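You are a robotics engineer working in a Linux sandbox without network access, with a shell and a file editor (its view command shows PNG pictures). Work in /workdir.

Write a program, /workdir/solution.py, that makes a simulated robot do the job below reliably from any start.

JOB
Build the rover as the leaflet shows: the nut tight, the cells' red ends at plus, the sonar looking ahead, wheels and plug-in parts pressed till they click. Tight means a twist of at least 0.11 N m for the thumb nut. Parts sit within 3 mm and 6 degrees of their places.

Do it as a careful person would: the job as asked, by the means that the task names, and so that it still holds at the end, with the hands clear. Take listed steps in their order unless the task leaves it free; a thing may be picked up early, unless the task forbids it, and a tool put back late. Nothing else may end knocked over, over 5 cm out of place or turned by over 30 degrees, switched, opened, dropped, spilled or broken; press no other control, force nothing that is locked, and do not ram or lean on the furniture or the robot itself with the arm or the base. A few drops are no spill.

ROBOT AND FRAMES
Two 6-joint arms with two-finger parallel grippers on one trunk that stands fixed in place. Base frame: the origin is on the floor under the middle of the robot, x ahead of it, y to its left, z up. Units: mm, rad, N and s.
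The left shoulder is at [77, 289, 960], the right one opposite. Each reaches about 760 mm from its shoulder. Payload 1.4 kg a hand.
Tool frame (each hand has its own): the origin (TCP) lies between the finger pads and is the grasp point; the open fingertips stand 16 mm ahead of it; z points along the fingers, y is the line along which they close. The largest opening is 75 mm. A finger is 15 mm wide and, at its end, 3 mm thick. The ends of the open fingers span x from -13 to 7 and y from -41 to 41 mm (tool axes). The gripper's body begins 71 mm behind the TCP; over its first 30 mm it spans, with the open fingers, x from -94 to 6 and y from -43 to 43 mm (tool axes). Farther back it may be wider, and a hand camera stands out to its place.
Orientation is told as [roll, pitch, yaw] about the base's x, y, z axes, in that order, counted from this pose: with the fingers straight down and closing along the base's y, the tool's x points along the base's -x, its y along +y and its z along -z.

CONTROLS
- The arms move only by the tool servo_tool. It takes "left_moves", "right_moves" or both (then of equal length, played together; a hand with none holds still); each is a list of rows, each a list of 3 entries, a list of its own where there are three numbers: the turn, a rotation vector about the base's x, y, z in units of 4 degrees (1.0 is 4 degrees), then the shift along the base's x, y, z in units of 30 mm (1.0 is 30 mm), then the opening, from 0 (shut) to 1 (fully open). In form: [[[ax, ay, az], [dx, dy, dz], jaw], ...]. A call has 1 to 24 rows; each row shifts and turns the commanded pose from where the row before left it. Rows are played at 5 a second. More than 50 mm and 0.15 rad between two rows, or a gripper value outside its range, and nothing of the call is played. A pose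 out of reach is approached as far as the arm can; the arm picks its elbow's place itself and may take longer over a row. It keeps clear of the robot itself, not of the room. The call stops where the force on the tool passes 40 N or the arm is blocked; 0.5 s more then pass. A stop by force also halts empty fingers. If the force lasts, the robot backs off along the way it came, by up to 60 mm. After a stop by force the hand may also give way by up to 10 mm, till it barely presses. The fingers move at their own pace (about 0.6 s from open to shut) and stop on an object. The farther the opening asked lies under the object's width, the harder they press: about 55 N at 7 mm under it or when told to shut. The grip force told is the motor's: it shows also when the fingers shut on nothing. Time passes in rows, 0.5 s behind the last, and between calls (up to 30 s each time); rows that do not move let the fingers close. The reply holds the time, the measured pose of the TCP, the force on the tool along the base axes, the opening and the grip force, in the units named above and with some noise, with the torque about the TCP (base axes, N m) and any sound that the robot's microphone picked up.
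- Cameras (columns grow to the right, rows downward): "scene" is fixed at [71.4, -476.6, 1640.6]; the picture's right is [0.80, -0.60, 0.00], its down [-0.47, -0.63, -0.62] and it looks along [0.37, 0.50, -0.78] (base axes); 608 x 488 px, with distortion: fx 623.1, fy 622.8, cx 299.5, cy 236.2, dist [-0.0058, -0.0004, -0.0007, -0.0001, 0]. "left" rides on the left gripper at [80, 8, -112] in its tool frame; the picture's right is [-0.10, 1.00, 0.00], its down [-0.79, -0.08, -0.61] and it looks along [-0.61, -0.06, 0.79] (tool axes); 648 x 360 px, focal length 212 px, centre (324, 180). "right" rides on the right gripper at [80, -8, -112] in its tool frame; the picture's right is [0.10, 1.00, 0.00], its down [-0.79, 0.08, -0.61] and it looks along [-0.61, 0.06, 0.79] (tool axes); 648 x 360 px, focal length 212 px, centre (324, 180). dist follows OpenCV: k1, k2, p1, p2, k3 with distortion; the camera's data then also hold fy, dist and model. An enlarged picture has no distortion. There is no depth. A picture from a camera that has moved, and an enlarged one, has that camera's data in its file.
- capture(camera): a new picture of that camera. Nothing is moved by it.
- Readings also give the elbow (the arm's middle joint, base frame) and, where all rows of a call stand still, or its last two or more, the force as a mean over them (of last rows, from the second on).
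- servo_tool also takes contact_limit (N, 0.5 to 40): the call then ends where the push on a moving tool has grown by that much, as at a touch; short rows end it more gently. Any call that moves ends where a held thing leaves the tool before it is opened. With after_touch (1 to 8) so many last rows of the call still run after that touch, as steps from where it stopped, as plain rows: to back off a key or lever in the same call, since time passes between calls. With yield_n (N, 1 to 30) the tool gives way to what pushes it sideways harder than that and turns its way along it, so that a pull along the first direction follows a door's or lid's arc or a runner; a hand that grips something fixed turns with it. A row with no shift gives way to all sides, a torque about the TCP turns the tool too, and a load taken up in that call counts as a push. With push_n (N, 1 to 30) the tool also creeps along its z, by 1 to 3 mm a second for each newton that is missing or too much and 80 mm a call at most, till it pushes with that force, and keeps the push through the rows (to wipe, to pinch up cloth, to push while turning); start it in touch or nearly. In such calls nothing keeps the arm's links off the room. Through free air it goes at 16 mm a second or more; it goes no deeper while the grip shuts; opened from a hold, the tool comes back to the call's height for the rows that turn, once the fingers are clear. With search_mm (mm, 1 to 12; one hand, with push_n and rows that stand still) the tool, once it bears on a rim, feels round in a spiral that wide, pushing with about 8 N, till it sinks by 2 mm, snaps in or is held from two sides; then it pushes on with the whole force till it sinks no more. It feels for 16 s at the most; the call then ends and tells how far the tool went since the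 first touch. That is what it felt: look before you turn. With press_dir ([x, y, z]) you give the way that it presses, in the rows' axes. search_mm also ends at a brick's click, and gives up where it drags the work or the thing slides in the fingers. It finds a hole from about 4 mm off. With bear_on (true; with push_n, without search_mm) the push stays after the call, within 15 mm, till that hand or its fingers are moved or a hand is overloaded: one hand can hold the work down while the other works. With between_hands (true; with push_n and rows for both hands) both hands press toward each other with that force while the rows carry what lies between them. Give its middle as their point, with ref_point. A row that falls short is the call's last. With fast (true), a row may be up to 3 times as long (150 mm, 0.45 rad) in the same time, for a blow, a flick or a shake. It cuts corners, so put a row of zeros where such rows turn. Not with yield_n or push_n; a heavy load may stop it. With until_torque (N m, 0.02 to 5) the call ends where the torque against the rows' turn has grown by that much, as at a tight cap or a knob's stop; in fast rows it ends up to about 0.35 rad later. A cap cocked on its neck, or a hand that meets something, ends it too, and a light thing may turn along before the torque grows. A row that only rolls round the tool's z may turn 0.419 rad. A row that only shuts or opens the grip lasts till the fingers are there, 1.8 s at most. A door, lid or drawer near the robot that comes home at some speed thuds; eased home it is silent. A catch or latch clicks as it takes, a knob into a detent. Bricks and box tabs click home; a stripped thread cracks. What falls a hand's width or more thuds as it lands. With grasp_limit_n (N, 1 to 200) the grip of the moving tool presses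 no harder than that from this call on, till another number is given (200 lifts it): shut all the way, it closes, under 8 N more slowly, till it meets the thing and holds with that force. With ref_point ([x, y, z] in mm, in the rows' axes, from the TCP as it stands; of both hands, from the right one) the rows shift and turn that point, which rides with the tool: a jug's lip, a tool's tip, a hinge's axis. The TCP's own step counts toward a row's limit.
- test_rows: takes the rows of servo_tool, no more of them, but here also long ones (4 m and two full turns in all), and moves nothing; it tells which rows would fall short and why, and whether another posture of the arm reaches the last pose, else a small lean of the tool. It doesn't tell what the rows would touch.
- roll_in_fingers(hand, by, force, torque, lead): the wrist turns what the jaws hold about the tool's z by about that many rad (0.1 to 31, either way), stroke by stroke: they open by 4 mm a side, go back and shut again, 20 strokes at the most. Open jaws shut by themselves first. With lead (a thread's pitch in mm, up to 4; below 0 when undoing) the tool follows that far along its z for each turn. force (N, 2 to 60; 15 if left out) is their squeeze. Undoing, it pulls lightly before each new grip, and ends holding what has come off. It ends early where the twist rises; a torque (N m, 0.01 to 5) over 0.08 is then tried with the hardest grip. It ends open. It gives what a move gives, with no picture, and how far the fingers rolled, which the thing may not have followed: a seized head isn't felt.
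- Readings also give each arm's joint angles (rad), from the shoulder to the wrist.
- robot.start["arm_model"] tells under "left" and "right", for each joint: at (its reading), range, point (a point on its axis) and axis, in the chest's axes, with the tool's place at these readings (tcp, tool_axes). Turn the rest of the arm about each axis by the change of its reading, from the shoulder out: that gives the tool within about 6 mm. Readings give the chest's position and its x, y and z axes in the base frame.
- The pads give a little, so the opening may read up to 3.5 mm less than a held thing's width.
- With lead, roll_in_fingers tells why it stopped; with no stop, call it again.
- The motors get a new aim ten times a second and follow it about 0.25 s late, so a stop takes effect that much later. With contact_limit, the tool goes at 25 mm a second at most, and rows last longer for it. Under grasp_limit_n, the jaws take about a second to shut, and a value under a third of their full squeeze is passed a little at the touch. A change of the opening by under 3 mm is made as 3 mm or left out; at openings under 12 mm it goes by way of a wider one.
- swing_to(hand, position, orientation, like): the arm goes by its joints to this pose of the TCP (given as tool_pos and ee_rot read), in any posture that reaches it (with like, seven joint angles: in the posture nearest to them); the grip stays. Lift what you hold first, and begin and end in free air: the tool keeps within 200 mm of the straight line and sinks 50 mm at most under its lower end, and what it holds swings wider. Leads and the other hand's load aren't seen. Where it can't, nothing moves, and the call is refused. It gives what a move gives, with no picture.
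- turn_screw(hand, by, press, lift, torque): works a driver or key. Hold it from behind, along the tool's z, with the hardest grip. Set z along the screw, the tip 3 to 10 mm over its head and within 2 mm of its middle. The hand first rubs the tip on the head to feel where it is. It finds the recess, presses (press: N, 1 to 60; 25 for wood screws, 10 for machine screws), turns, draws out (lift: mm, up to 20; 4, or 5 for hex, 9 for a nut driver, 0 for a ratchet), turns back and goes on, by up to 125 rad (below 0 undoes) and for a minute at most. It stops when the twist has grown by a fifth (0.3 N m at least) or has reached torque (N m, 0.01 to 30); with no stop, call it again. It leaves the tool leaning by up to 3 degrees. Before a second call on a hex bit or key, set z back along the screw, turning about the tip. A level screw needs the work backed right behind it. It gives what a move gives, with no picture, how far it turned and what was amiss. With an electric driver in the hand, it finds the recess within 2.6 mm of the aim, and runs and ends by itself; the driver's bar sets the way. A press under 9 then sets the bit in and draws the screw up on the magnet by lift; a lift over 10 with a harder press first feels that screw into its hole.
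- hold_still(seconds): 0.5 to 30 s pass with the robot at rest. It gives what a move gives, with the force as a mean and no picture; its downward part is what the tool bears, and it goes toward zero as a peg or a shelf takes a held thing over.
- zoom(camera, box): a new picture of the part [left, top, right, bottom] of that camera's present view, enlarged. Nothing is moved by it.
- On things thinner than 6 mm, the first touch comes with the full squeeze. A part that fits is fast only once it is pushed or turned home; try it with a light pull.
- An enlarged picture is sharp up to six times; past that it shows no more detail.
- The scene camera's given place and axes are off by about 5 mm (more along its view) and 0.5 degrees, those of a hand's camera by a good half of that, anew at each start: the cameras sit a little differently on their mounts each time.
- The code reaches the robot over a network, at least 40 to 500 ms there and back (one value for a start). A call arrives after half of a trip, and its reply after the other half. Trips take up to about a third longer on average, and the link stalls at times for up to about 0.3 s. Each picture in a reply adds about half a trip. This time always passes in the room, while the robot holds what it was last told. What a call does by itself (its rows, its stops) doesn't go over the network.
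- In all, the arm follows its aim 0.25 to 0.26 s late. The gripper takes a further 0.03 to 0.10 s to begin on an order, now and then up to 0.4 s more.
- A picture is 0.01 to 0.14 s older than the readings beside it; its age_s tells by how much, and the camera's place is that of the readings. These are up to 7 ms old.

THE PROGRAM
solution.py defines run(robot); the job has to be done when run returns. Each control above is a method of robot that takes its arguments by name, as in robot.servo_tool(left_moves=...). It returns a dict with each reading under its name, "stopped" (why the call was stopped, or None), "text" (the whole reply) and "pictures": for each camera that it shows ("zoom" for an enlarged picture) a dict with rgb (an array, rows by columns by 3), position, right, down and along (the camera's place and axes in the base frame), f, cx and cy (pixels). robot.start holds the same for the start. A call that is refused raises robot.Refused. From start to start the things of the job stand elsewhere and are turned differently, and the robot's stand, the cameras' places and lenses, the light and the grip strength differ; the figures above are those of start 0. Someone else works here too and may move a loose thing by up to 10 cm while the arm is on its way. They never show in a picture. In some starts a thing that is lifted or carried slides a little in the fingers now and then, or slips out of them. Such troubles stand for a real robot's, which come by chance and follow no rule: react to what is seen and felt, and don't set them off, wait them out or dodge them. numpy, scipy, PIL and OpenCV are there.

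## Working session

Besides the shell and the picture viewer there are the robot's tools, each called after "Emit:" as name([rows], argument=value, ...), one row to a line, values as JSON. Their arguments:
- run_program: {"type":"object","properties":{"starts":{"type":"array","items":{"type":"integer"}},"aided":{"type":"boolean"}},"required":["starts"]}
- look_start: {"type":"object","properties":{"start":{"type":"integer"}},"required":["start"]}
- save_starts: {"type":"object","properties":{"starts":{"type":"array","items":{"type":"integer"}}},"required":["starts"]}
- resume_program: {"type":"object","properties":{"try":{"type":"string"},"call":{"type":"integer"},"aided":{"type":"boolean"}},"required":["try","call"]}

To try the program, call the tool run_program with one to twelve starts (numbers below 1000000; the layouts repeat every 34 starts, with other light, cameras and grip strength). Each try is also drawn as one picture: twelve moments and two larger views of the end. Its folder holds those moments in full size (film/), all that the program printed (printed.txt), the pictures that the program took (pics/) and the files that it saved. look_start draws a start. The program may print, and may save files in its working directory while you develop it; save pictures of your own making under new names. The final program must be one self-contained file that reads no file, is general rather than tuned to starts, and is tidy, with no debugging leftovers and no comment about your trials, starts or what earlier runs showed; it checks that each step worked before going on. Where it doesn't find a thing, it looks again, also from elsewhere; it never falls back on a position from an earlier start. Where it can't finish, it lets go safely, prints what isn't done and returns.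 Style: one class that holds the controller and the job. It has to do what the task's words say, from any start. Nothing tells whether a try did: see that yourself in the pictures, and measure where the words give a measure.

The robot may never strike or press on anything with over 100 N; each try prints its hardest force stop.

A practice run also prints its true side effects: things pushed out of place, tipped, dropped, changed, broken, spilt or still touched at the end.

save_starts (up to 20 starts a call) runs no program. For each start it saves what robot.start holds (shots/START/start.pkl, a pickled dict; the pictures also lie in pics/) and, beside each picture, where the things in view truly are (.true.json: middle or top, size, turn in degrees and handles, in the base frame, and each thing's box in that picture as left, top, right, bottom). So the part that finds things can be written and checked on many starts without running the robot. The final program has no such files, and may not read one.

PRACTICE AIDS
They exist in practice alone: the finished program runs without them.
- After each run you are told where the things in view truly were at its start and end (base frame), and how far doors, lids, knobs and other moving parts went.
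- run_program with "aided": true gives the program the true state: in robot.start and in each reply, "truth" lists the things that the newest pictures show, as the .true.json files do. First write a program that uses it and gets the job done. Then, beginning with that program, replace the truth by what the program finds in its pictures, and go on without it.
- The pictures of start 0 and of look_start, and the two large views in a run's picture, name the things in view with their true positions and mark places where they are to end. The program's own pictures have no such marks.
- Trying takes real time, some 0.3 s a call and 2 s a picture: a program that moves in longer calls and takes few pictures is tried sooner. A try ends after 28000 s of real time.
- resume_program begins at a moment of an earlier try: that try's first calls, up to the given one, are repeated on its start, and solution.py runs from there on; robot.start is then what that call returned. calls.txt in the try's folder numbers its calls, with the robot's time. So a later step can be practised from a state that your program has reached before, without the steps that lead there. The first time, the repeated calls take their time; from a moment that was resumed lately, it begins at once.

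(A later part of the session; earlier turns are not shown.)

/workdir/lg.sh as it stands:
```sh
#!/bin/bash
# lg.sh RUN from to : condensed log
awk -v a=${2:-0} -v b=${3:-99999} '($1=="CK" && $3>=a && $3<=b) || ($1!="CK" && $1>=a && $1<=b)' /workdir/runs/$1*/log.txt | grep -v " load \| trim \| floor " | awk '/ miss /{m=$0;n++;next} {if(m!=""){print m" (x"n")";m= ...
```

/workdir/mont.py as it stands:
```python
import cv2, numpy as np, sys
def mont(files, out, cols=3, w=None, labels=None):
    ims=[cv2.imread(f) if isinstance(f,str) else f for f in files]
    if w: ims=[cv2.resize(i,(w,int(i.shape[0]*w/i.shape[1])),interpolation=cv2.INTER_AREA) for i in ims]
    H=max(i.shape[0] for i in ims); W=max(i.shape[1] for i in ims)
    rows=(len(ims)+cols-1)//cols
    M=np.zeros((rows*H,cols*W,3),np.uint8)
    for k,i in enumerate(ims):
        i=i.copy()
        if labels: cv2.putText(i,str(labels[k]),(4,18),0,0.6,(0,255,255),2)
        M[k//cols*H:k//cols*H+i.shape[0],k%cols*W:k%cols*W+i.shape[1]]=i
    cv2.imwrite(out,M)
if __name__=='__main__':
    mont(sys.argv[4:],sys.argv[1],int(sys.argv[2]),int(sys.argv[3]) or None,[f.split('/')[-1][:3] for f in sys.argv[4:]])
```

Emit:
run_program(starts=[70,71,72,74,75,76,77,78,81,83,85,99])

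```text
start 70: the program ran to its end; ended at 2435 s after 1448 calls; force stops 1, the hardest at 40 N; side effects: none; picture: runs/072_start70/film.png
truly, at the start (base frame, mm): rover chassis middle [505.0, 75.0, 766.0], turned -92.0 degrees; gear motor middle [341.0, 243.0, 750.0], turned -95.0 degrees; gear motor middle [391.0, -98.0, 750.0], turned -116.0 degrees; motor clamp middle [486.0, 464.0, 746.0], turned -35.0 degrees; rover wheel middle [538.0, 331.0, 768.0], turned 174.0 degrees; round cell middle [493.0, 295.0, 755.0], turned -96.0 degrees; line sensor middle [330.0, -93.0, 747.0], turned -11.0 degrees; rover wheel middle [530.0, 251.0, 768.0], turned 174.0 degrees; round cell middle [453.0, 299.0, 755.0], turned -96.0 degrees; line sensor middle [308.0, -171.0, 747.0], turned -102.0 degrees; thumb nut middle [543.0, 181.0, 747.0], turned -108.0 degrees; rover controller middle [671.0, -197.0, 748.0], turned 175.0 degrees; radio module middle [491.0, -316.0, 748.0], turned 84.0 degrees; sonar module middle [371.0, -194.0, 750.0], turned 63.0 degrees; tail lamp middle [470.0, -104.0, 748.0], turned 56.0 degrees; small propeller middle [355.0, 695.0, 746.0], turned -86.0 degrees
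truly, at the end (base frame, mm): rover chassis middle [411.0, -156.0, 766.0], turned -90.0 degrees; gear motor middle [481.0, -121.0, 762.0], turned -81.0 degrees; gear motor middle [480.0, -192.0, 762.0], turned -91.0 degrees; motor clamp middle [480.0, -157.0, 774.0], turned 90.0 degrees; rover wheel middle [481.0, -97.0, 762.0], turned 0.0 degrees; round cell middle [431.0, -156.0, 761.0], turned -90.0 degrees; line sensor middle [305.0, -193.0, 765.0], turned 89.0 degrees; rover wheel middle [480.0, -217.0, 762.0], turned -180.0 degrees; round cell middle [389.0, -156.0, 761.0], turned -90.0 degrees; line sensor middle [305.0, -119.0, 765.0], turned 89.0 degrees; rover controller middle [346.0, -136.0, 760.0], turned -90.0 degrees; radio module middle [346.0, -187.0, 760.0], turned 90.0 degrees; sonar module middle [301.0, -156.0, 766.0], turned -90.0 degrees; tail lamp middle [522.0, -156.0, 770.0], turned -14.0 degrees; small propeller middle [355.0, 695.0, 746.0], turned -86.0 degrees; small propeller middle [407.0, 695.0, 746.0], turned -89.0 degrees
Setback (bring the chassis within reach): the sonar is not where it was.
Setback (mount the line sensor): stopped in row 4 (left hand): the force on the tool passed its limit at 40 N (the readings are from after the stop); the commanded pose is now the measured one.
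Setback (mount the sonar): the sonar is not where it was.
The rover is built.

start 71: the program ran to its end; ended at 2287 s after 1336 calls; force stops 0; side effects: none; picture: runs/072_start71/film.png
truly, at the start (base frame, mm): rover chassis middle [501.0, 201.0, 766.0], turned 81.0 degrees; gear motor middle [440.0, 325.0, 750.0], turned -73.0 degrees; gear motor middle [477.0, 73.0, 750.0], turned -106.0 degrees; motor clamp middle [448.0, 526.0, 746.0], turned -62.0 degrees; rover wheel middle [642.0, 471.0, 768.0], turned 165.0 degrees; round cell middle [591.0, 444.0, 755.0], turned -105.0 degrees; line sensor middle [459.0, -21.0, 747.0], turned -42.0 degrees; rover wheel middle [621.0, 394.0, 768.0], turned 165.0 degrees; round cell middle [553.0, 455.0, 755.0], turned -105.0 degrees; line sensor middle [536.0, -177.0, 747.0], turned 109.0 degrees; thumb nut middle [636.0, 318.0, 747.0], turned -42.0 degrees; rover controller middle [511.0, 315.0, 748.0], turned -2.0 degrees; radio module middle [455.0, -145.0, 748.0], turned 60.0 degrees; sonar module middle [410.0, 38.0, 750.0], turned 8.0 degrees; tail lamp middle [606.0, -53.0, 748.0], turned 47.0 degrees; small propeller middle [405.0, 795.0, 746.0], turned -86.0 degrees
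truly, at the end (base frame, mm): rover chassis middle [458.0, 189.0, 766.0], turned 93.0 degrees; gear motor middle [391.0, 150.0, 762.0], turned 94.0 degrees; gear motor middle [387.0, 221.0, 762.0], turned -31.0 degrees; motor clamp middle [389.0, 186.0, 774.0], turned 93.0 degrees; rover wheel middle [392.0, 126.0, 762.0], turned -177.0 degrees; round cell middle [439.0, 188.0, 761.0], turned 93.0 degrees; line sensor middle [563.0, 231.0, 765.0], turned 92.0 degrees; rover wheel middle [386.0, 245.0, 762.0], turned 2.0 degrees; round cell middle [481.0, 190.0, 761.0], turned 93.0 degrees; line sensor middle [566.0, 157.0, 765.0], turned -177.0 degrees; thumb nut middle [389.0, 186.0, 788.0], turned -65.0 degrees; rover controller middle [525.0, 172.0, 760.0], turned -88.0 degrees; radio module middle [522.0, 223.0, 760.0], turned 93.0 degrees; sonar module middle [569.0, 194.0, 766.0], turned 92.0 degrees; tail lamp middle [348.0, 184.0, 770.0], turned -16.0 degrees; small propeller middle [405.0, 795.0, 746.0], turned -86.0 degrees
Setback (mount the radio): the radio is not where it was.
The rover is built.

start 72: the program ran to its end; ended at 2282 s after 1273 calls; force stops 0; side effects: none; picture: runs/072_start72/film.png
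truly, at the start (base frame, mm): rover chassis middle [442.0, 56.0, 766.0], turned -80.0 degrees; gear motor middle [395.0, 216.0, 750.0], turned -97.0 degrees; gear motor middle [485.0, -158.0, 750.0], turned -108.0 degrees; motor clamp middle [553.0, 409.0, 746.0], turned 150.0 degrees; rover wheel middle [538.0, 265.0, 768.0], turned 178.0 degrees; round cell middle [494.0, 226.0, 755.0], turned -92.0 degrees; line sensor middle [351.0, -314.0, 747.0], turned 153.0 degrees; rover wheel middle [535.0, 185.0, 768.0], turned 178.0 degrees; round cell middle [454.0, 228.0, 755.0], turned -92.0 degrees; line sensor middle [359.0, -207.0, 747.0], turned -180.0 degrees; thumb nut middle [607.0, 40.0, 747.0], turned -78.0 degrees; rover controller middle [334.0, 195.0, 748.0], turned 126.0 degrees; radio module middle [386.0, -71.0, 748.0], turned 101.0 degrees; sonar module middle [401.0, -263.0, 750.0], turned -1.0 degrees; tail lamp middle [663.0, -161.0, 748.0], turned 172.0 degrees; small propeller middle [355.0, 645.0, 746.0], turned -86.0 degrees
truly, at the end (base frame, mm): rover chassis middle [405.0, -141.0, 766.0], turned -89.0 degrees; gear motor middle [474.0, -104.0, 762.0], turned -54.0 degrees; gear motor middle [475.0, -175.0, 762.0], turned -91.0 degrees; motor clamp middle [474.0, -140.0, 774.0], turned 91.0 degrees; rover wheel middle [473.0, -80.0, 762.0], turned 1.0 degrees; round cell middle [424.0, -140.0, 761.0], turned -89.0 degrees; line sensor middle [299.0, -179.0, 765.0], turned 90.0 degrees; rover wheel middle [475.0, -199.0, 762.0], turned -179.0 degrees; round cell middle [382.0, -141.0, 761.0], turned -89.0 degrees; line sensor middle [298.0, -105.0, 765.0], turned 1.0 degrees; thumb nut middle [474.0, -140.0, 788.0], turned -160.0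 degrees; rover controller middle [339.0, -121.0, 760.0], turned -89.0 degrees; radio module middle [340.0, -172.0, 760.0], turned -89.0 degrees; sonar module middle [294.0, -142.0, 766.0], turned -89.0 degrees; tail lamp middle [515.0, -139.0, 770.0], turned 13.0 degrees; small propeller middle [355.0, 645.0, 746.0], turned -86.0 degrees
The rover is built.

start 74: the program ran to its end; ended at 2457 s after 1501 calls; force stops 0; side effects: none; picture: runs/072_start74/film.png
truly, at the start (base frame, mm): rover chassis middle [406.0, -12.0, 766.0], turned -91.0 degrees; gear motor middle [364.0, 123.0, 750.0], turned -127.0 degrees; gear motor middle [381.0, -221.0, 750.0], turned -95.0 degrees; motor clamp middle [301.0, 221.0, 746.0], turned 35.0 degrees; rover wheel middle [536.0, 290.0, 768.0], turned 153.0 degrees; round cell middle [481.0, 273.0, 755.0], turned -117.0 degrees; line sensor middle [522.0, -99.0, 747.0], turned 61.0 degrees; rover wheel middle [500.0, 218.0, 768.0], turned 153.0 degrees; round cell middle [445.0, 291.0, 755.0], turned -117.0 degrees; line sensor middle [508.0, -160.0, 747.0], turned 122.0 degrees; thumb nut middle [502.0, 82.0, 747.0], turned 40.0 degrees; rover controller middle [409.0, -114.0, 748.0], turned 1.0 degrees; radio module middle [486.0, -214.0, 748.0], turned -9.0 degrees; sonar module middle [300.0, -208.0, 750.0], turned 106.0 degrees; tail lamp middle [478.0, -361.0, 748.0], turned -99.0 degrees; wheel rest middle [487.0, 270.0, 747.0], turned -117.0 degrees
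truly, at the end (base frame, mm): rover chassis middle [370.0, -107.0, 766.0], turned -89.0 degrees; gear motor middle [439.0, -70.0, 762.0], turned -88.0 degrees; gear motor middle [440.0, -141.0, 762.0], turned 119.0 degrees; motor clamp middle [440.0, -106.0, 774.0], turned -89.0 degrees; round cell middle [390.0, -107.0, 761.0], turned -89.0 degrees; line sensor middle [265.0, -146.0, 765.0], turned 1.0 degrees; rover wheel middle [441.0, -165.0, 762.0], turned -179.0 degrees; round cell middle [348.0, -107.0, 761.0], turned -89.0 degrees; line sensor middle [263.0, -72.0, 765.0], turned 91.0 degrees; thumb nut middle [440.0, -106.0, 788.0], turned 29.0 degrees; rover controller middle [305.0, -88.0, 760.0], turned 91.0 degrees; radio module middle [306.0, -139.0, 760.0], turned 91.0 degrees; sonar module middle [260.0, -109.0, 766.0], turned -89.0 degrees; tail lamp middle [481.0, -105.0, 770.0], turned -91.0 degrees; small propeller middle [305.0, 595.0, 746.0], turned -86.0 degrees; small propeller middle [357.0, 595.0, 746.0], turned -89.0 degrees
Setback (bring the chassis within reach): the controller is not where it was.
Setback (press the wheels home): the wheel is beside its seat.
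The rover is built.

start 75: the program ran to its end; ended at 1751 s after 954 calls; force stops 0; side effects: none; picture: runs/072_start75/film.png
truly, at the start (base frame, mm): rover chassis middle [432.0, 97.0, 766.0], turned -86.0 degrees; gear motor middle [299.0, 240.0, 750.0], turned -120.0 degrees; gear motor middle [459.0, -29.0, 750.0], turned -92.0 degrees; motor clamp middle [368.0, 229.0, 746.0], turned -10.0 degrees; rover wheel middle [542.0, 341.0, 768.0], turned 179.0 degrees; round cell middle [499.0, 302.0, 755.0], turned -91.0 degrees; line sensor middle [436.0, -213.0, 747.0], turned 127.0 degrees; rover wheel middle [541.0, 261.0, 768.0], turned 179.0 degrees; round cell middle [459.0, 302.0, 755.0], turned -91.0 degrees; line sensor middle [533.0, -4.0, 747.0], turned 38.0 degrees; thumb nut middle [538.0, 197.0, 747.0], turned -68.0 degrees; rover controller middle [466.0, -132.0, 748.0], turned -52.0 degrees; radio module middle [341.0, -313.0, 748.0], turned -159.0 degrees; sonar module middle [370.0, -33.0, 750.0], turned -142.0 degrees; tail lamp middle [401.0, -137.0, 748.0], turned 146.0 degrees; small propeller middle [305.0, 695.0, 746.0], turned -86.0 degrees
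truly, at the end (base frame, mm): rover chassis middle [389.0, 108.0, 766.0], turned -89.0 degrees; gear motor middle [459.0, 74.0, 762.0], turned 98.0 degrees; gear motor middle [458.0, 145.0, 762.0], turned 90.0 degrees; motor clamp middle [459.0, 109.0, 774.0], turned -89.0 degrees; rover wheel middle [460.0, 50.0, 762.0], turned -178.0 degrees; round cell middle [409.0, 108.0, 761.0], turned -89.0 degrees; line sensor middle [283.0, 69.0, 765.0], turned 1.0 degrees; rover wheel middle [458.0, 169.0, 762.0], turned 1.0 degrees; round cell middle [367.0, 108.0, 762.0], turned -89.0 degrees; line sensor middle [282.0, 143.0, 765.0], turned 1.0 degrees; thumb nut middle [459.0, 109.0, 788.0], turned -13.0 degrees; rover controller middle [323.0, 127.0, 760.0], turned 91.0 degrees; radio module middle [324.0, 76.0, 760.0], turned -89.0 degrees; sonar module middle [279.0, 106.0, 766.0], turned -89.0 degrees; tail lamp middle [500.0, 110.0, 770.0], turned 89.0 degrees; small propeller middle [305.0, 695.0, 746.0], turned -86.0 degrees
Setback (mount the thumb nut): the thumb nut is not where it was.
The rover is built.

start 76: the program ran to its end; ended at 1965 s after 1102 calls; force stops 0; side effects: none; picture: runs/072_start76/film.png
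truly, at the start (base frame, mm): rover chassis middle [422.0, -41.0, 766.0], turned -86.0 degrees; gear motor middle [348.0, 131.0, 750.0], turned -86.0 degrees; gear motor middle [371.0, -251.0, 750.0], turned -55.0 degrees; motor clamp middle [424.0, 329.0, 746.0], turned 10.0 degrees; rover wheel middle [519.0, 235.0, 768.0], turned 177.0 degrees; round cell middle [475.0, 197.0, 755.0], turned -93.0 degrees; line sensor middle [463.0, -317.0, 747.0], turned 138.0 degrees; rover wheel middle [515.0, 155.0, 768.0], turned 177.0 degrees; round cell middle [435.0, 199.0, 755.0], turned -93.0 degrees; line sensor middle [501.0, -132.0, 747.0], turned 6.0 degrees; thumb nut middle [478.0, 71.0, 747.0], turned 74.0 degrees; rover controller middle [599.0, -439.0, 748.0], turned 97.0 degrees; radio module middle [458.0, -380.0, 748.0], turned -8.0 degrees; sonar module middle [340.0, -432.0, 750.0], turned 88.0 degrees; tail lamp middle [330.0, -168.0, 748.0], turned 74.0 degrees; small propeller middle [305.0, 545.0, 746.0], turned -86.0 degrees
truly, at the end (base frame, mm): rover chassis middle [380.0, -83.0, 766.0], turned -88.0 degrees; gear motor middle [449.0, -45.0, 762.0], turned -89.0 degrees; gear motor middle [451.0, -116.0, 762.0], turned -86.0 degrees; motor clamp middle [450.0, -81.0, 774.0], turned -89.0 degrees; rover wheel middle [448.0, -21.0, 762.0], turned 2.0 degrees; round cell middle [400.0, -82.0, 761.0], turned -88.0 degrees; line sensor middle [273.0, -49.0, 765.0], turned -178.0 degrees; rover wheel middle [452.0, -140.0, 762.0], turned -178.0 degrees; round cell middle [358.0, -83.0, 762.0], turned -88.0 degrees; line sensor middle [275.0, -123.0, 765.0], turned 2.0 degrees; thumb nut middle [450.0, -80.0, 788.0], turned 43.0 degrees; rover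 controller middle [314.0, -65.0, 760.0], turned 92.0 degrees; radio module middle [316.0, -116.0, 760.0], turned 92.0 degrees; sonar module middle [270.0, -86.0, 766.0], turned -88.0 degrees; tail lamp middle [491.0, -79.0, 770.0], turned -103.0 degrees; small propeller middle [305.0, 545.0, 746.0], turned -86.0 degrees
Setback (bring the chassis within reach): the line sensor is not where it was.
The rover is built.

start 77: the program ran to its end; ended at 3220 s after 1553 calls; force stops 0; side effects: none; picture: runs/072_start77/film.png
truly, at the start (base frame, mm): rover chassis middle [388.0, -113.0, 766.0], turned -90.0 degrees; gear motor middle [378.0, -10.0, 750.0], turned -119.0 degrees; gear motor middle [396.0, -234.0, 750.0], turned -111.0 degrees; motor clamp middle [277.0, 3.0, 746.0], turned -155.0 degrees; rover wheel middle [429.0, 190.0, 768.0], turned -152.0 degrees; round cell middle [411.0, 135.0, 755.0], turned -62.0 degrees; line sensor middle [463.0, -272.0, 747.0], turned 39.0 degrees; rover wheel middle [467.0, 120.0, 768.0], turned -152.0 degrees; round cell middle [376.0, 116.0, 755.0], turned -62.0 degrees; line sensor middle [256.0, -265.0, 747.0], turned -130.0 degrees; thumb nut middle [472.0, -12.0, 747.0], turned -114.0 degrees; rover controller middle [401.0, -415.0, 748.0], turned 51.0 degrees; radio module middle [284.0, -218.0, 748.0], turned 119.0 degrees; sonar module middle [467.0, -225.0, 750.0], turned 177.0 degrees; tail lamp middle [304.0, -261.0, 748.0], turned -171.0 degrees; small propeller middle [307.0, 495.0, 746.0], turned -89.0 degrees
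truly, at the end (base frame, mm): rover chassis middle [357.0, -112.0, 766.0], turned 60.0 degrees; gear motor middle [279.0, -108.0, 762.0], turned 60.0 degrees; gear motor middle [314.0, -46.0, 762.0], turned 56.0 degrees; motor clamp middle [297.0, -77.0, 774.0], turned 60.0 degrees; rover wheel middle [326.0, -25.0, 762.0], turned -30.0 degrees; round cell middle [340.0, -102.0, 761.0], turned 60.0 degrees; line sensor middle [468.0, -132.0, 765.0], turned -31.0 degrees; rover wheel middle [267.0, -129.0, 762.0], turned -30.0 degrees; round cell middle [377.0, -123.0, 761.0], turned 60.0 degrees; line sensor middle [431.0, -197.0, 765.0], turned 59.0 degrees; thumb nut middle [297.0, -77.0, 788.0], turned -85.0 degrees; rover controller middle [404.0, -161.0, 760.0], turned 60.0 degrees; radio module middle [429.0, -117.0, 760.0], turned 60.0 degrees; sonar module middle [453.0, -166.0, 766.0], turned 60.0 degrees; tail lamp middle [261.0, -57.0, 770.0], turned 2.0 degrees; small propeller middle [255.0, 495.0, 746.0], turned -86.0 degrees
Setback (find the parts): the arm did not get where it was sent.
Setback (mount the motor clamp): the motor clamp is not where it was.
Setback (press the wheels home): a wheel is not pressed home.
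Setback (press the wheels home): a wheel is not pressed home.
Setback (mount the cell): stopped in row 15 (right hand): the held thing left the tool; the commanded pose is now the measured one.
Setback (mount the cell): the cell slipped out of the fingers.
Setback (mount the cell): the cell is not where it was.
Setback (mount the cell): the cell is not where it was slid.
Setback (mount the radio): stopped in row 6 (right hand): the held thing left the tool; the commanded pose is now the measured one.
Setback (mount the radio): the radio slipped out of the fingers.
Setback (mount the line sensor): stopped in row 1 (right hand): the held thing left the tool; the commanded pose is now the measured one.
Setback (mount the line sensor): the line sensor slipped out of the fingers.
Setback (mount the line sensor): stopped in row 15 (right hand): the held thing left the tool; the commanded pose is now the measured one.
Setback (mount the line sensor): the line sensor slipped out of the fingers.
The rover is built.

start 78: the program ran to its end; ended at 1891 s after 1131 calls; force stops 0; side effects: none; picture: runs/072_start78/film.png
truly, at the start (base frame, mm): rover chassis middle [391.0, 89.0, 766.0], turned -80.0 degrees; gear motor middle [305.0, 210.0, 750.0], turned -115.0 degrees; gear motor middle [362.0, -80.0, 750.0], turned -77.0 degrees; motor clamp middle [673.0, 376.0, 746.0], turned -26.0 degrees; rover wheel middle [498.0, 399.0, 768.0], turned -167.0 degrees; round cell middle [467.0, 350.0, 755.0], turned -77.0 degrees; line sensor middle [516.0, 197.0, 747.0], turned -16.0 degrees; rover wheel middle [516.0, 321.0, 768.0], turned -167.0 degrees; round cell middle [428.0, 341.0, 755.0], turned -77.0 degrees; line sensor middle [328.0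, -146.0, 747.0], turned 161.0 degrees; thumb nut middle [442.0, 187.0, 747.0], turned -169.0 degrees; rover controller middle [521.0, -44.0, 748.0], turned 77.0 degrees; radio module middle [469.0, -269.0, 748.0], turned -18.0 degrees; sonar module middle [452.0, -136.0, 750.0], turned -8.0 degrees; tail lamp middle [582.0, -163.0, 748.0], turned -117.0 degrees; small propeller middle [305.0, 695.0, 746.0], turned -86.0 degrees
truly, at the end (base frame, mm): rover chassis middle [393.0, 100.0, 766.0], turned -91.0 degrees; gear motor middle [463.0, 135.0, 762.0], turned 179.0 degrees; gear motor middle [461.0, 64.0, 762.0], turned -91.0 degrees; motor clamp middle [462.0, 100.0, 774.0], turned -91.0 degrees; rover wheel middle [463.0, 159.0, 762.0], turned -1.0 degrees; round cell middle [412.0, 100.0, 762.0], turned -91.0 degrees; line sensor middle [287.0, 139.0, 765.0], turned -91.0 degrees; rover wheel middle [461.0, 40.0, 762.0], turned 179.0 degrees; round cell middle [370.0, 101.0, 761.0], turned -91.0 degrees; line sensor middle [286.0, 65.0, 765.0], turned -1.0 degrees; thumb nut middle [462.0, 99.0, 788.0], turned 179.0 degrees; rover controller middle [328.0, 121.0, 760.0], turned -92.0 degrees; radio module middle [327.0, 70.0, 760.0], turned -91.0 degrees; sonar module middle [282.0, 102.0, 766.0], turned -91.0 degrees; tail lamp middle [503.0, 99.0, 770.0], turned 33.0 degrees; small propeller middle [305.0, 695.0, 746.0], turned -86.0 degrees
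Setback (mount the gear motor): the gear motor is not where it was.
Setback (mount the gear motor): stopped in row 15 (left hand): the held thing left the tool; the commanded pose is now the measured one.
Setback (bring the chassis within reach): the gear motor slipped out of the fingers.
The rover is built.

start 81: the program ran to its end; ended at 2764 s after 1576 calls; force stops 0; side effects: none; picture: runs/072_start81/film.png
truly, at the start (base frame, mm): rover chassis middle [383.0, -10.0, 766.0], turned -90.0 degrees; gear motor middle [365.0, 206.0, 750.0], turned -78.0 degrees; gear motor middle [273.0, -162.0, 750.0], turned -106.0 degrees; motor clamp middle [306.0, 298.0, 746.0], turned -66.0 degrees; rover wheel middle [499.0, 259.0, 768.0], turned 179.0 degrees; round cell middle [456.0, 220.0, 755.0], turned -91.0 degrees; line sensor middle [353.0, -149.0, 747.0], turned -5.0 degrees; rover wheel middle [497.0, 179.0, 768.0], turned 179.0 degrees; round cell middle [416.0, 221.0, 755.0], turned -91.0 degrees; line sensor middle [503.0, -251.0, 747.0], turned -3.0 degrees; thumb nut middle [512.0, 105.0, 747.0], turned 53.0 degrees; rover controller middle [413.0, 81.0, 748.0], turned -90.0 degrees; radio module middle [215.0, -73.0, 748.0], turned -67.0 degrees; sonar module middle [405.0, -157.0, 750.0], turned 74.0 degrees; tail lamp middle [477.0, -151.0, 748.0], turned 95.0 degrees; small propeller middle [255.0, 595.0, 746.0], turned -86.0 degrees
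truly, at the end (base frame, mm): rover chassis middle [370.0, -62.0, 766.0], turned -90.0 degrees; gear motor middle [439.0, -27.0, 762.0], turned -89.0 degrees; gear motor middle [439.0, -98.0, 762.0], turned -106.0 degrees; motor clamp middle [439.0, -62.0, 774.0], turned -90.0 degrees; rover wheel middle [439.0, -122.0, 762.0], turned -180.0 degrees; round cell middle [390.0, -62.0, 761.0], turned -90.0 degrees; line sensor middle [264.0, -25.0, 765.0], turned -180.0 degrees; rover wheel middle [439.0, -3.0, 762.0], turned 0.0 degrees; round cell middle [348.0, -62.0, 762.0], turned -89.0 degrees; line sensor middle [264.0, -99.0, 765.0], turned 0.0 degrees; thumb nut middle [440.0, -62.0, 788.0], turned 101.0 degrees; rover controller middle [305.0, -42.0, 760.0], turned -90.0 degrees; radio module middle [305.0, -93.0, 760.0], turned -90.0 degrees; sonar module middle [260.0, -62.0, 766.0], turned -90.0 degrees; tail lamp middle [481.0, -62.0, 770.0], turned 121.0 degrees; small propeller middle [255.0, 595.0, 746.0], turned -86.0 degrees
Setback (bring the chassis within reach): the tail lamp is not where it was.
Setback (mount the radio): the radio cannot be taken as it was seen to lie.
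Setback (mount the radio): the radio cannot be taken as it was seen to lie.
Setback (press the radio home): the radio needs a harder push.
Setback (press the radio home): the radio does not go home.
Setback (mount the radio): stopped in row 12 (right hand): the held thing left the tool; the commanded pose is now the measured one.
Setback (mount the radio): the radio slipped out of the fingers.
The rover is built.

start 83: the program ran to its end; ended at 1991 s after 1198 calls; force stops 0; side effects: none; picture: runs/072_start83/film.png
truly, at the start (base frame, mm): rover chassis middle [388.0, 70.0, 766.0], turned -87.0 degrees; gear motor middle [388.0, 178.0, 750.0], turned -85.0 degrees; gear motor middle [266.0, -80.0, 750.0], turned -87.0 degrees; motor clamp middle [226.0, 107.0, 746.0], turned 89.0 degrees; rover wheel middle [481.0, 393.0, 768.0], turned 167.0 degrees; round cell middle [431.0, 363.0, 755.0], turned -103.0 degrees; line sensor middle [458.0, -145.0, 747.0], turned -11.0 degrees; rover wheel middle [463.0, 315.0, 768.0], turned 167.0 degrees; round cell middle [392.0, 372.0, 755.0], turned -103.0 degrees; line sensor middle [335.0, -159.0, 747.0], turned -159.0 degrees; thumb nut middle [400.0, 238.0, 747.0], turned -129.0 degrees; rover controller middle [218.0, 21.0, 748.0], turned 59.0 degrees; radio module middle [518.0, -220.0, 748.0], turned -120.0 degrees; sonar module middle [404.0, -86.0, 750.0], turned 88.0 degrees; tail lamp middle [268.0, -164.0, 748.0], turned -161.0 degrees; wheel rest middle [438.0, 362.0, 747.0], turned -103.0 degrees
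truly, at the end (base frame, mm): rover chassis middle [376.0, 91.0, 766.0], turned -88.0 degrees; gear motor middle [444.0, 128.0, 762.0], turned 56.0 degrees; gear motor middle [446.0, 57.0, 762.0], turned -90.0 degrees; motor clamp middle [445.0, 94.0, 774.0], turned 92.0 degrees; rover wheel middle [447.0, 33.0, 762.0], turned -178.0 degrees; round cell middle [395.0, 91.0, 762.0], turned -88.0 degrees; line sensor middle [268.0, 124.0, 765.0], turned -88.0 degrees; rover wheel middle [443.0, 153.0, 762.0], turned 2.0 degrees; round cell middle [353.0, 90.0, 761.0], turned -88.0 degrees; line sensor middle [270.0, 50.0, 765.0], turned -178.0 degrees; thumb nut middle [445.0, 93.0, 788.0], turned -174.0 degrees; rover controller middle [310.0, 109.0, 760.0], turned -89.0 degrees; radio module middle [311.0, 58.0, 760.0], turned -88.0 degrees; sonar module middle [265.0, 87.0, 766.0], turned -89.0 degrees; tail lamp middle [486.0, 94.0, 770.0], turned 24.0 degrees; small propeller middle [255.0, 695.0, 746.0], turned -86.0 degrees
The rover is built.

start 85: the program ran to its end; ended at 1770 s after 1121 calls; force stops 0; side effects: none; picture: runs/072_start85/film.png
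truly, at the start (base frame, mm): rover chassis middle [389.0, -5.0, 766.0], turned -94.0 degrees; gear motor middle [238.0, 166.0, 750.0], turned -107.0 degrees; gear motor middle [317.0, -109.0, 750.0], turned -52.0 degrees; motor clamp middle [360.0, 105.0, 746.0], turned 113.0 degrees; rover wheel middle [437.0, 274.0, 768.0], turned 173.0 degrees; round cell middle [390.0, 240.0, 755.0], turned -97.0 degrees; line sensor middle [369.0, -162.0, 747.0], turned 102.0 degrees; rover wheel middle [427.0, 195.0, 768.0], turned 173.0 degrees; round cell middle [350.0, 245.0, 755.0], turned -97.0 degrees; line sensor middle [365.0, -216.0, 747.0], turned -61.0 degrees; thumb nut middle [503.0, 136.0, 747.0], turned 68.0 degrees; rover controller middle [224.0, 16.0, 748.0], turned -170.0 degrees; radio module middle [337.0, -278.0, 748.0], turned -31.0 degrees; sonar module middle [309.0, -202.0, 750.0], turned 49.0 degrees; tail lamp middle [505.0, -323.0, 748.0], turned -2.0 degrees; small propeller middle [307.0, 595.0, 746.0], turned -89.0 degrees
truly, at the end (base frame, mm): rover chassis middle [376.0, 70.0, 766.0], turned -103.0 degrees; gear motor middle [436.0, 20.0, 762.0], turned 78.0 degrees; gear motor middle [452.0, 90.0, 762.0], turned 27.0 degrees; motor clamp middle [444.0, 56.0, 774.0], turned 77.0 degrees; rover wheel middle [457.0, 113.0, 762.0], turned -12.0 degrees; round cell middle [395.0, 66.0, 761.0], turned -103.0 degrees; line sensor middle [280.0, 129.0, 765.0], turned -102.0 degrees; rover wheel middle [431.0, -3.0, 762.0], turned 168.0 degrees; round cell middle [354.0, 75.0, 761.0], turned -103.0 degrees; line sensor middle [264.0, 57.0, 765.0], turned 167.0 degrees; thumb nut middle [444.0, 55.0, 788.0], turned 50.0 degrees; rover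 controller middle [317.0, 104.0, 760.0], turned -103.0 degrees; radio module middle [306.0, 54.0, 760.0], turned 77.0 degrees; sonar module middle [269.0, 94.0, 766.0], turned -103.0 degrees; tail lamp middle [484.0, 46.0, 770.0], turned 66.0 degrees; small propeller middle [255.0, 595.0, 746.0], turned -86.0 degrees
The rover is built.

start 99: the program ran to its end; ended at 2525 s after 1307 calls; force stops 0; side effects: none; picture: runs/072_start99/film.png
truly, at the start (base frame, mm): rover chassis middle [448.0, -33.0, 766.0], turned 176.0 degrees; gear motor middle [346.0, 169.0, 750.0], turned -110.0 degrees; gear motor middle [319.0, -160.0, 750.0], turned -90.0 degrees; motor clamp middle [429.0, 379.0, 746.0], turned -89.0 degrees; rover wheel middle [518.0, 289.0, 768.0], turned 178.0 degrees; round cell middle [475.0, 251.0, 755.0], turned -92.0 degrees; line sensor middle [569.0, 126.0, 747.0], turned -11.0 degrees; rover wheel middle [515.0, 209.0, 768.0], turned 178.0 degrees; round cell middle [435.0, 252.0, 755.0], turned -92.0 degrees; line sensor middle [306.0, 40.0, 747.0], turned -34.0 degrees; thumb nut middle [550.0, -45.0, 747.0], turned 28.0 degrees; rover controller middle [313.0, -309.0, 748.0], turned -169.0 degrees; radio module middle [308.0, -31.0, 748.0], turned -114.0 degrees; sonar module middle [421.0, -211.0, 750.0], turned -124.0 degrees; tail lamp middle [519.0, -212.0, 748.0], turned -56.0 degrees; small propeller middle [305.0, 645.0, 746.0], turned -86.0 degrees
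truly, at the end (base frame, mm): rover chassis middle [375.0, 89.0, 766.0], turned -88.0 degrees; gear motor middle [444.0, 127.0, 762.0], turned -103.0 degrees; gear motor middle [446.0, 56.0, 762.0], turned -88.0 degrees; motor clamp middle [445.0, 91.0, 774.0], turned 91.0 degrees; rover wheel middle [447.0, 32.0, 762.0], turned -177.0 degrees; round cell middle [395.0, 90.0, 761.0], turned -88.0 degrees; line sensor middle [268.0, 122.0, 765.0], turned -88.0 degrees; rover wheel middle [443.0, 151.0, 762.0], turned 2.0 degrees; round cell middle [353.0, 88.0, 761.0], turned -88.0 degrees; line sensor middle [270.0, 48.0, 765.0], turned -88.0 degrees; thumb nut middle [445.0, 92.0, 788.0], turned -34.0 degrees; rover controller middle [309.0, 107.0, 760.0], turned -88.0 degrees; radio module middle [311.0, 56.0, 760.0], turned -88.0 degrees; sonar module middle [265.0, 85.0, 766.0], turned -88.0 degrees; tail lamp middle [486.0, 93.0, 770.0], turned 121.0 degrees; small propeller middle [305.0, 645.0, 746.0], turned -86.0 degrees
Setback (mount the thumb nut): the thumb nut is not where it was.
The rover is built.
```

```bash
cd /workdir; for r in runs/072_*; do echo "$r snaps $(grep -h ' heard ' $r/log.txt | grep -o snap | wc -l) pops $(grep -h ' heard ' $r/log.txt | grep -o pop | wc -l) thuds $(grep -h ' heard ' $r/log.txt | grep -o thud | wc -l) other: $(grep -h ' heard ' $r/log.txt | grep -v 'snap\|pop\|thud' | head -3 | tr '\n' ' ')"; awk '/press the wheels/{f=1} /mount the cell/{f=0} f' $r/log.txt | grep "bear\|heard\|pulled\|cramped\|halted" | awk '{if($2=="bear")printf "%s ",$3; else printf "%s%s%s ",$2=="heard"?"":$2,$3,$4}'; echo; done
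```

```text
runs/072_start70 snaps 10 pops 0 thuds 0 other: 
14 snap 18 22 snap 26 
runs/072_start71 snaps 10 pops 0 thuds 0 other: 
14 18 22 26 snap,snap 30 
runs/072_start72 snaps 10 pops 0 thuds 0 other: 
snap 14 18 22 26 snap 30 
runs/072_start74 snaps 10 pops 0 thuds 0 other: 
14 18 22 26 snap,snap 30 
runs/072_start75 snaps 10 pops 0 thuds 0 other: 
14 18 22 snap,snap 26 
runs/072_start76 snaps 10 pops 0 thuds 0 other: 
14 18 22 snap,snap 26 
runs/072_start77 snaps 10 pops 0 thuds 0 other: 
14 18 snap 22 26 30 cramped 14 18 22 26 30 cramped 14 18 22 26 snap 30 
runs/072_start78 snaps 10 pops 0 thuds 0 other: 
14 18 snap 22 snap 26 
runs/072_start81 snaps 10 pops 0 thuds 0 other: 
14 18 snap 22 26 snap 30 
runs/072_start83 snaps 10 pops 0 thuds 0 other: 
14 18 snap 22 26 snap 30 
runs/072_start85 snaps 10 pops 0 thuds 0 other: 
14 18 snap,snap 22 
runs/072_start99 snaps 10 pops 0 thuds 0 other: 
14 18 22 snap 26 snap 30 
```

```bash
cd /workdir && grep -h "^CK\| setback \|heard\|halted\|station\|clue.* 0.[6-9]\|ends\| plan " runs/072_start81/log.txt | awk '/mount the controller/{f=1} f' | cut -c1-140 | head -60
```

```text
CK 824 1359 mount the controller
1362.9 ends [73.  0.]
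1362.9 plan controller left SEAT [0. 0.] 28.0
1403.5 heard snap
CK 856 1409 mount the radio
1412.3 ends [34.  0.]
1487.7 setback the radio cannot be taken as it was seen to lie
CK 894 1504 find the radio
CK 899 1508 mount the radio
1514.5 ends [-61.6   0. ]
1595.7 setback the radio cannot be taken as it was seen to lie
CK 937 1612 find the radio
1625.3 clue radio 0.77 [203. -70. 750.] [ 0. -0. -1.]
CK 945 1625 bring the chassis within reach
1625.3 station [368.11 -70.15] -90.12736146272225 []
CK 945 1625 mount the radio
1630.7 ends [-34.1   0. ]
1697.9 plan radio right SEAT [24. 24.] 18.0
CK 1037 1810 press the radio home
1863.6 setback the radio needs a harder push
CK 1063 1870 bring the chassis within reach
1870.4 station [368.27 -68.85] -90.00840922135158 []
CK 1063 1870 press the radio home
1923.5 setback the radio does not go home
CK 1090 1930 bring the chassis within reach
1929.5 station [367.57 -68.75] -89.89004769752823 []
CK 1090 1930 mount the radio
1932.8 ends [-37.3   0. ]
1932.8 plan radio right [ 367. -293.] [0. 0.] 24.0
1980.6 plan radio right [327. 201.] [39. 51.] 18.0
2022.6 plan radio left [ 367. -293.] [39. 51.] 18.0
2066.2 plan radio right SEAT [0. 0.] 24.0
2096.0 halted stopped in row 12 (right hand): the held thing left the tool; the commanded pose is now the measured one [array([-0.5, -1.4, -
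2098.2 setback stopped in row 12 (right hand): the held thing left the tool; the commanded pose is now the measured one
2100.2 setback the radio slipped out of the fingers
CK 1189 2106 find the radio
2109.1 clue radio 0.88 [302. -95. 766.] [0.45 0.   0.89]
2114.1 clue radio 0.34 [423. -72. 769.] [-0.22 -0.23  0.95]
2114.1 clue radio 0.39 [361. -86. 772.] [ 0.03  0.92 -0.39]
2127.2 clue radio 0.18 [380. -91. 773.] [ 0.06  0.9  -0.43]
2140.2 clue radio 0.88 [302. -94. 766.] [0.45 0.   0.89]
2145.0 clue radio 0.89 [303. -95. 767.] [ 0.44  0.01 -0.9 ]
CK 1215 2145 bring the chassis within reach
2145.0 station [368.39 -68.32] -89.99986305372371 []
CK 1215 2145 mount the radio
2152.6 ends [35.3  0. ]
2152.6 plan radio right [ 369. -293.] [18. 18.] 24.0
2193.4 plan radio right [ 339. -327.] [39. 51.] 18.0
2236.5 plan radio right [ 369. -293.] [39. 51.] 18.0
2274.4 plan radio right SEAT [0. 0.] 24.0
2310.8 heard snap
CK 1314 2320 mount the line sensor
2323.6 ends [47.8  0. ]
2323.6 plan line sensor right [327. 201.] [39. 51.] 14.0
2362.8 plan line sensor left SEAT [0. 0.] 14.0
2410.8 heard snap
CK 1372 2416 mount the line sensor
2426.1 ends [-45.9   0. ]
2426.1 plan line sensor right [ 329. -211.] [48. 42.] 14.0
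2461.3 plan line sensor right SEAT [0. 0.] 14.0
```

```bash
cd /workdir && grep -h -B12 -A3 " halted " runs/072_start70/log.txt | grep -v " trim \| load " | cut -c1-220; grep -h -B4 " setback the sonar" runs/072_start70/log.txt | cut -c1-120
```

```text
1825.2 force [-0.4  0.2  5.9] [ 410.8  -154.91]
1831.3 bear 13 13 [13]
1834.5 bear 17 17 [16]
1837.6 heard snap
1837.6 bear 21 21 [19]
1837.6 SWAY 21
CK 1137 1843 mount the line sensor
1852.4 part line sensor 0.82 372 [ 0.7  0.2 -1.  -0.1 -0.1 -0. ] sw 0.21
1852.4 ends [49.5  0. ]
1852.4 plan line sensor left [379. -27.] [48. 42.] 14.0
1857.6 part line sensor 0.93 362 [ 0.3 -0.   0.4 -0.  -0.3 -0.3] sw 0.13
1862.4 halted stopped in row 4 (left hand): the force on the tool passed its limit at 40 N (the readings are from after the stop); the commanded pose is now the measured one [array([-5.93, -0.45,  9.73])]
1864.5 setback stopped in row 4 (left hand): the force on the tool passed its limit at 40 N (the readings are from after the stop); the commanded pose is now the measured one
1864.5 recover
CK 1158 1876 mount the line sensor
 198.0 load tail lamp 0.73 303 [-0.  -0.  -0.   0.  -0.1 -0. ] sw 0.01
 202.1 load tail lamp 0.66 301 [ 0.  -0.   0.  -0.1  0.3  0.1] sw -0.00
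 212.3 part tail lamp 0.96 277 [-1.8  0.5  0.7  0.   0.3 -0.1] sw 0.01
 217.1 part sonar 0.01 549 [-1.6  1.   1.1  0.  -0.  -1.3] sw -0.00
 217.1 setback the sonar is not where it was
--
2127.6 SWAY 21
CK 1315 2133 mount the sonar
2139.8 part sonar 0.23 692 [ 3.4  2.   0.6  0.4 -1.5 -8.3] sw -0.02
2139.8 part sonar 0.28 603 [ 3.5  2.1  0.5 -0.2 -0.7 -8.3] sw -0.02
2139.8 setback the sonar is not where it was
```

```bash
cd /workdir && ./lg.sh 072_start81 1409 1935 | grep -v " bear \| force " | cut -c1-120 | head -60; ls runs/072_start81/*ends.png; python3 mont.py tmp/m.png 3 520 $(ls runs/072_start81/*ends.png | sed -n 2,6p) $(ls runs/072_start81/v19[0-2]*_inspect.jpg | tail -1)
```

```text
CK 856 1409 mount the radio
1412.3 part radio 0.69 430 [-0.5 -2.7 -2. -0.1 0.2 -0.1] sw -0.01
1412.3 ends [34. 0.]
1424.3 part radio 0.86 422 [0. 1.4 -0.3 0.1 0.1 0.1] sw -0.04
1424.3 slide radio left [214. -78. 758.] [18. 68. 0.] [-0.47 -0.17 -0.87]
1438.4 part radio 0.74 422 [-0.8 -7.7 0.1 0.1 -0.1 0.2] sw -0.08
1450.0 part radio 0.71 350 [-0.6 0. 0.3 -0.1 0.1 -0.1] sw -0.03
1450.0 slide radio left [231. -18. 758.] [-35. -61. 0.] [-0.26 0. -0.97]
1462.1 part radio 0.77 368 [8.6 6.4 -0.2 0.1 -0. -3. ] sw -0.04
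1473.9 part radio 0.86 412 [0.7 -0.5 -0.2 0. -0. 0.1] sw -0.04
1473.9 slide radio left [206. -73. 758.] [35. 61. 0.] [-0.47 -0.17 -0.87]
1487.7 part radio 0.71 427 [-7.6 -5. 0. -0. -0. -7.8] sw -0.06
1487.7 setback the radio cannot be taken as it was seen to lie
1487.7 recover
CK 894 1504 find the radio
1508.3 clue radio 0.57 [234. -17. 750.] [0. 0. -1.]
CK 899 1508 mount the radio
1514.5 part radio 0.67 428 [-0.9 -1.5 0. -0. 0.1 -0.4] sw -0.02
1514.5 ends [-61.6 0. ]
1528.0 part radio 0.63 391 [-0.9 0.8 -0.3 -0.1 0.1 0.4] sw -0.02
1528.0 slide radio left [232. -17. 758.] [-35. -61. 0.] [-0.26 0. -0.97]
1542.3 part radio 0.72 370 [7.3 6.4 -0.2 0. -0. -2.6] sw -0.03
1555.3 part radio 0.88 429 [0.7 0.1 0.1 0. -0.1 -0.2] sw -0.05
1555.3 slide radio left [205. -72. 758.] [35. 61. 0.] [-0.47 -0.17 -0.87]
1570.9 part radio 0.69 446 [-5.5 -4.6 0. -0. 0.1 -7.8] sw -0.02
1583.2 part radio 0.67 391 [-0.2 -0.9 0.2 -0.1 -0. -0.6] sw -0.01
1583.2 slide radio left [234. -16. 758.] [-35. -61. 0.] [-0.24 -0.09 -0.97]
1595.7 part radio 0.84 387 [3.9 6.7 -0.2 0.1 0.1 -2.1] sw -0.03
1595.7 setback the radio cannot be taken as it was seen to lie
1595.7 recover
CK 937 1612 find the radio
1625.3 clue radio 0.77 [203. -70. 750.] [0. -0. -1.]
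CK 945 1625 bring the chassis within reach
1625.3 station [368.11 -70.15] -90.12736146272225 []
CK 945 1625 mount the radio
1630.7 part radio 0.88 280 [0.4 1.4 -0.2 -0.1 -0.1 0. ] sw 0.03
1630.7 ends [-34.1 0. ]
1650.3 part radio 0.84 403 [1.5 -2.2 -0.3 -0.2 0. 0.1] sw -0.01
1650.3 slide radio left [205. -71. 758.] [35. 61. 0.] [-0.38 -0.32 -0.87]
1664.3 part radio 0.76 245 [-35.8 -43.1 0.9 -0. 0. -3.5] sw 0.18
1683.7 part radio 0.47 279 [-1.3 -1.9 -0.5 0.2 0.1 -0.3] sw 0.03
1683.7 slide radio right [203. -56. 758.] [35. 61. 0.] [-0.38 0.32 -0.87]
1697.9 part radio 0.45 319 [-8.5 0.4 -0.2 0. -0.1 20. ] sw -0.04
1697.9 plan radio right SEAT [24. 24.] 18.0
1704.6 part radio 0.54 328 [-0.7 2.8 0.4 0.3 -0.1 -0.9] sw 0.04
1708.5 part radio 0.44 346 [1.1 0.4 -0.7 -0.1 0.3 0.3] sw -0.01
1713.0 grip 18.0 15.0 [-0.1 0. 0.4 0. 0.5 -0. ]
1715.6 slid 0.62 [1.1 0.3 -5.2 -0.9 2.9 0.5] (np.float64(0.92), np.float64(0.87))
1720.1 slid 0.69 [0.3 -0.6 -2. 0.3 2.3 0.6] (np.float64(0.96), np.float64(0.9))
1732.7 miss [0.1 -2.7 -1.6 -1.6 0.1 -0.6] (x5)
1753.4 miss [-0.1 -0.8 -1.6 -1.8 -0.7 0.6] (x6)
1758.8 slid 0.67 [0.7 -0. -4.3 -0.1 4.1 0.1] (np.float64(0.96), np.float64(0.94))
1767.2 miss [-0.8 1.4 -4.6 -0.3 -0.1 -0.4] (x3)
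1806.6 inspect radio 0.72 305 [0.2 1.9 -5.8 -1.8 -1.1 -0.6] loose [0.2 1.9 -5.8] sw 0.00 d 197
1810.5 inspect radio 0.43 424 [-0.5 0.4 1.7 0.8 -2.4 0.1] loose [-0.4 0.4 1.7] sw -0.00 d 197
CK 1037 1810 press the radio home
1816.0 inspect radio 0.74 351 [1. 0.1 1. -0.1 3.5 0.3] loose [2.4 0.6 3.9] sw 0.02 d 185
1863.6 inspect radio 0.54 424 [0.5 0.5 1.2 0.7 5. 0.3] loose [0.5 0.4 1.3] sw -0.06 d 196
1863.6 setback the radio needs a harder push
1863.6 recover
runs/072_start81/v084_ends.png
runs/072_start81/v088_ends.png
runs/072_start81/v097_ends.png
runs/072_start81/v106_ends.png
runs/072_start81/v131_ends.png
runs/072_start81/v159_ends.png
runs/072_start81/v179_ends.png
runs/072_start81/v187_ends.png
runs/072_start81/v206_ends.png
runs/072_start81/v212_ends.png
```

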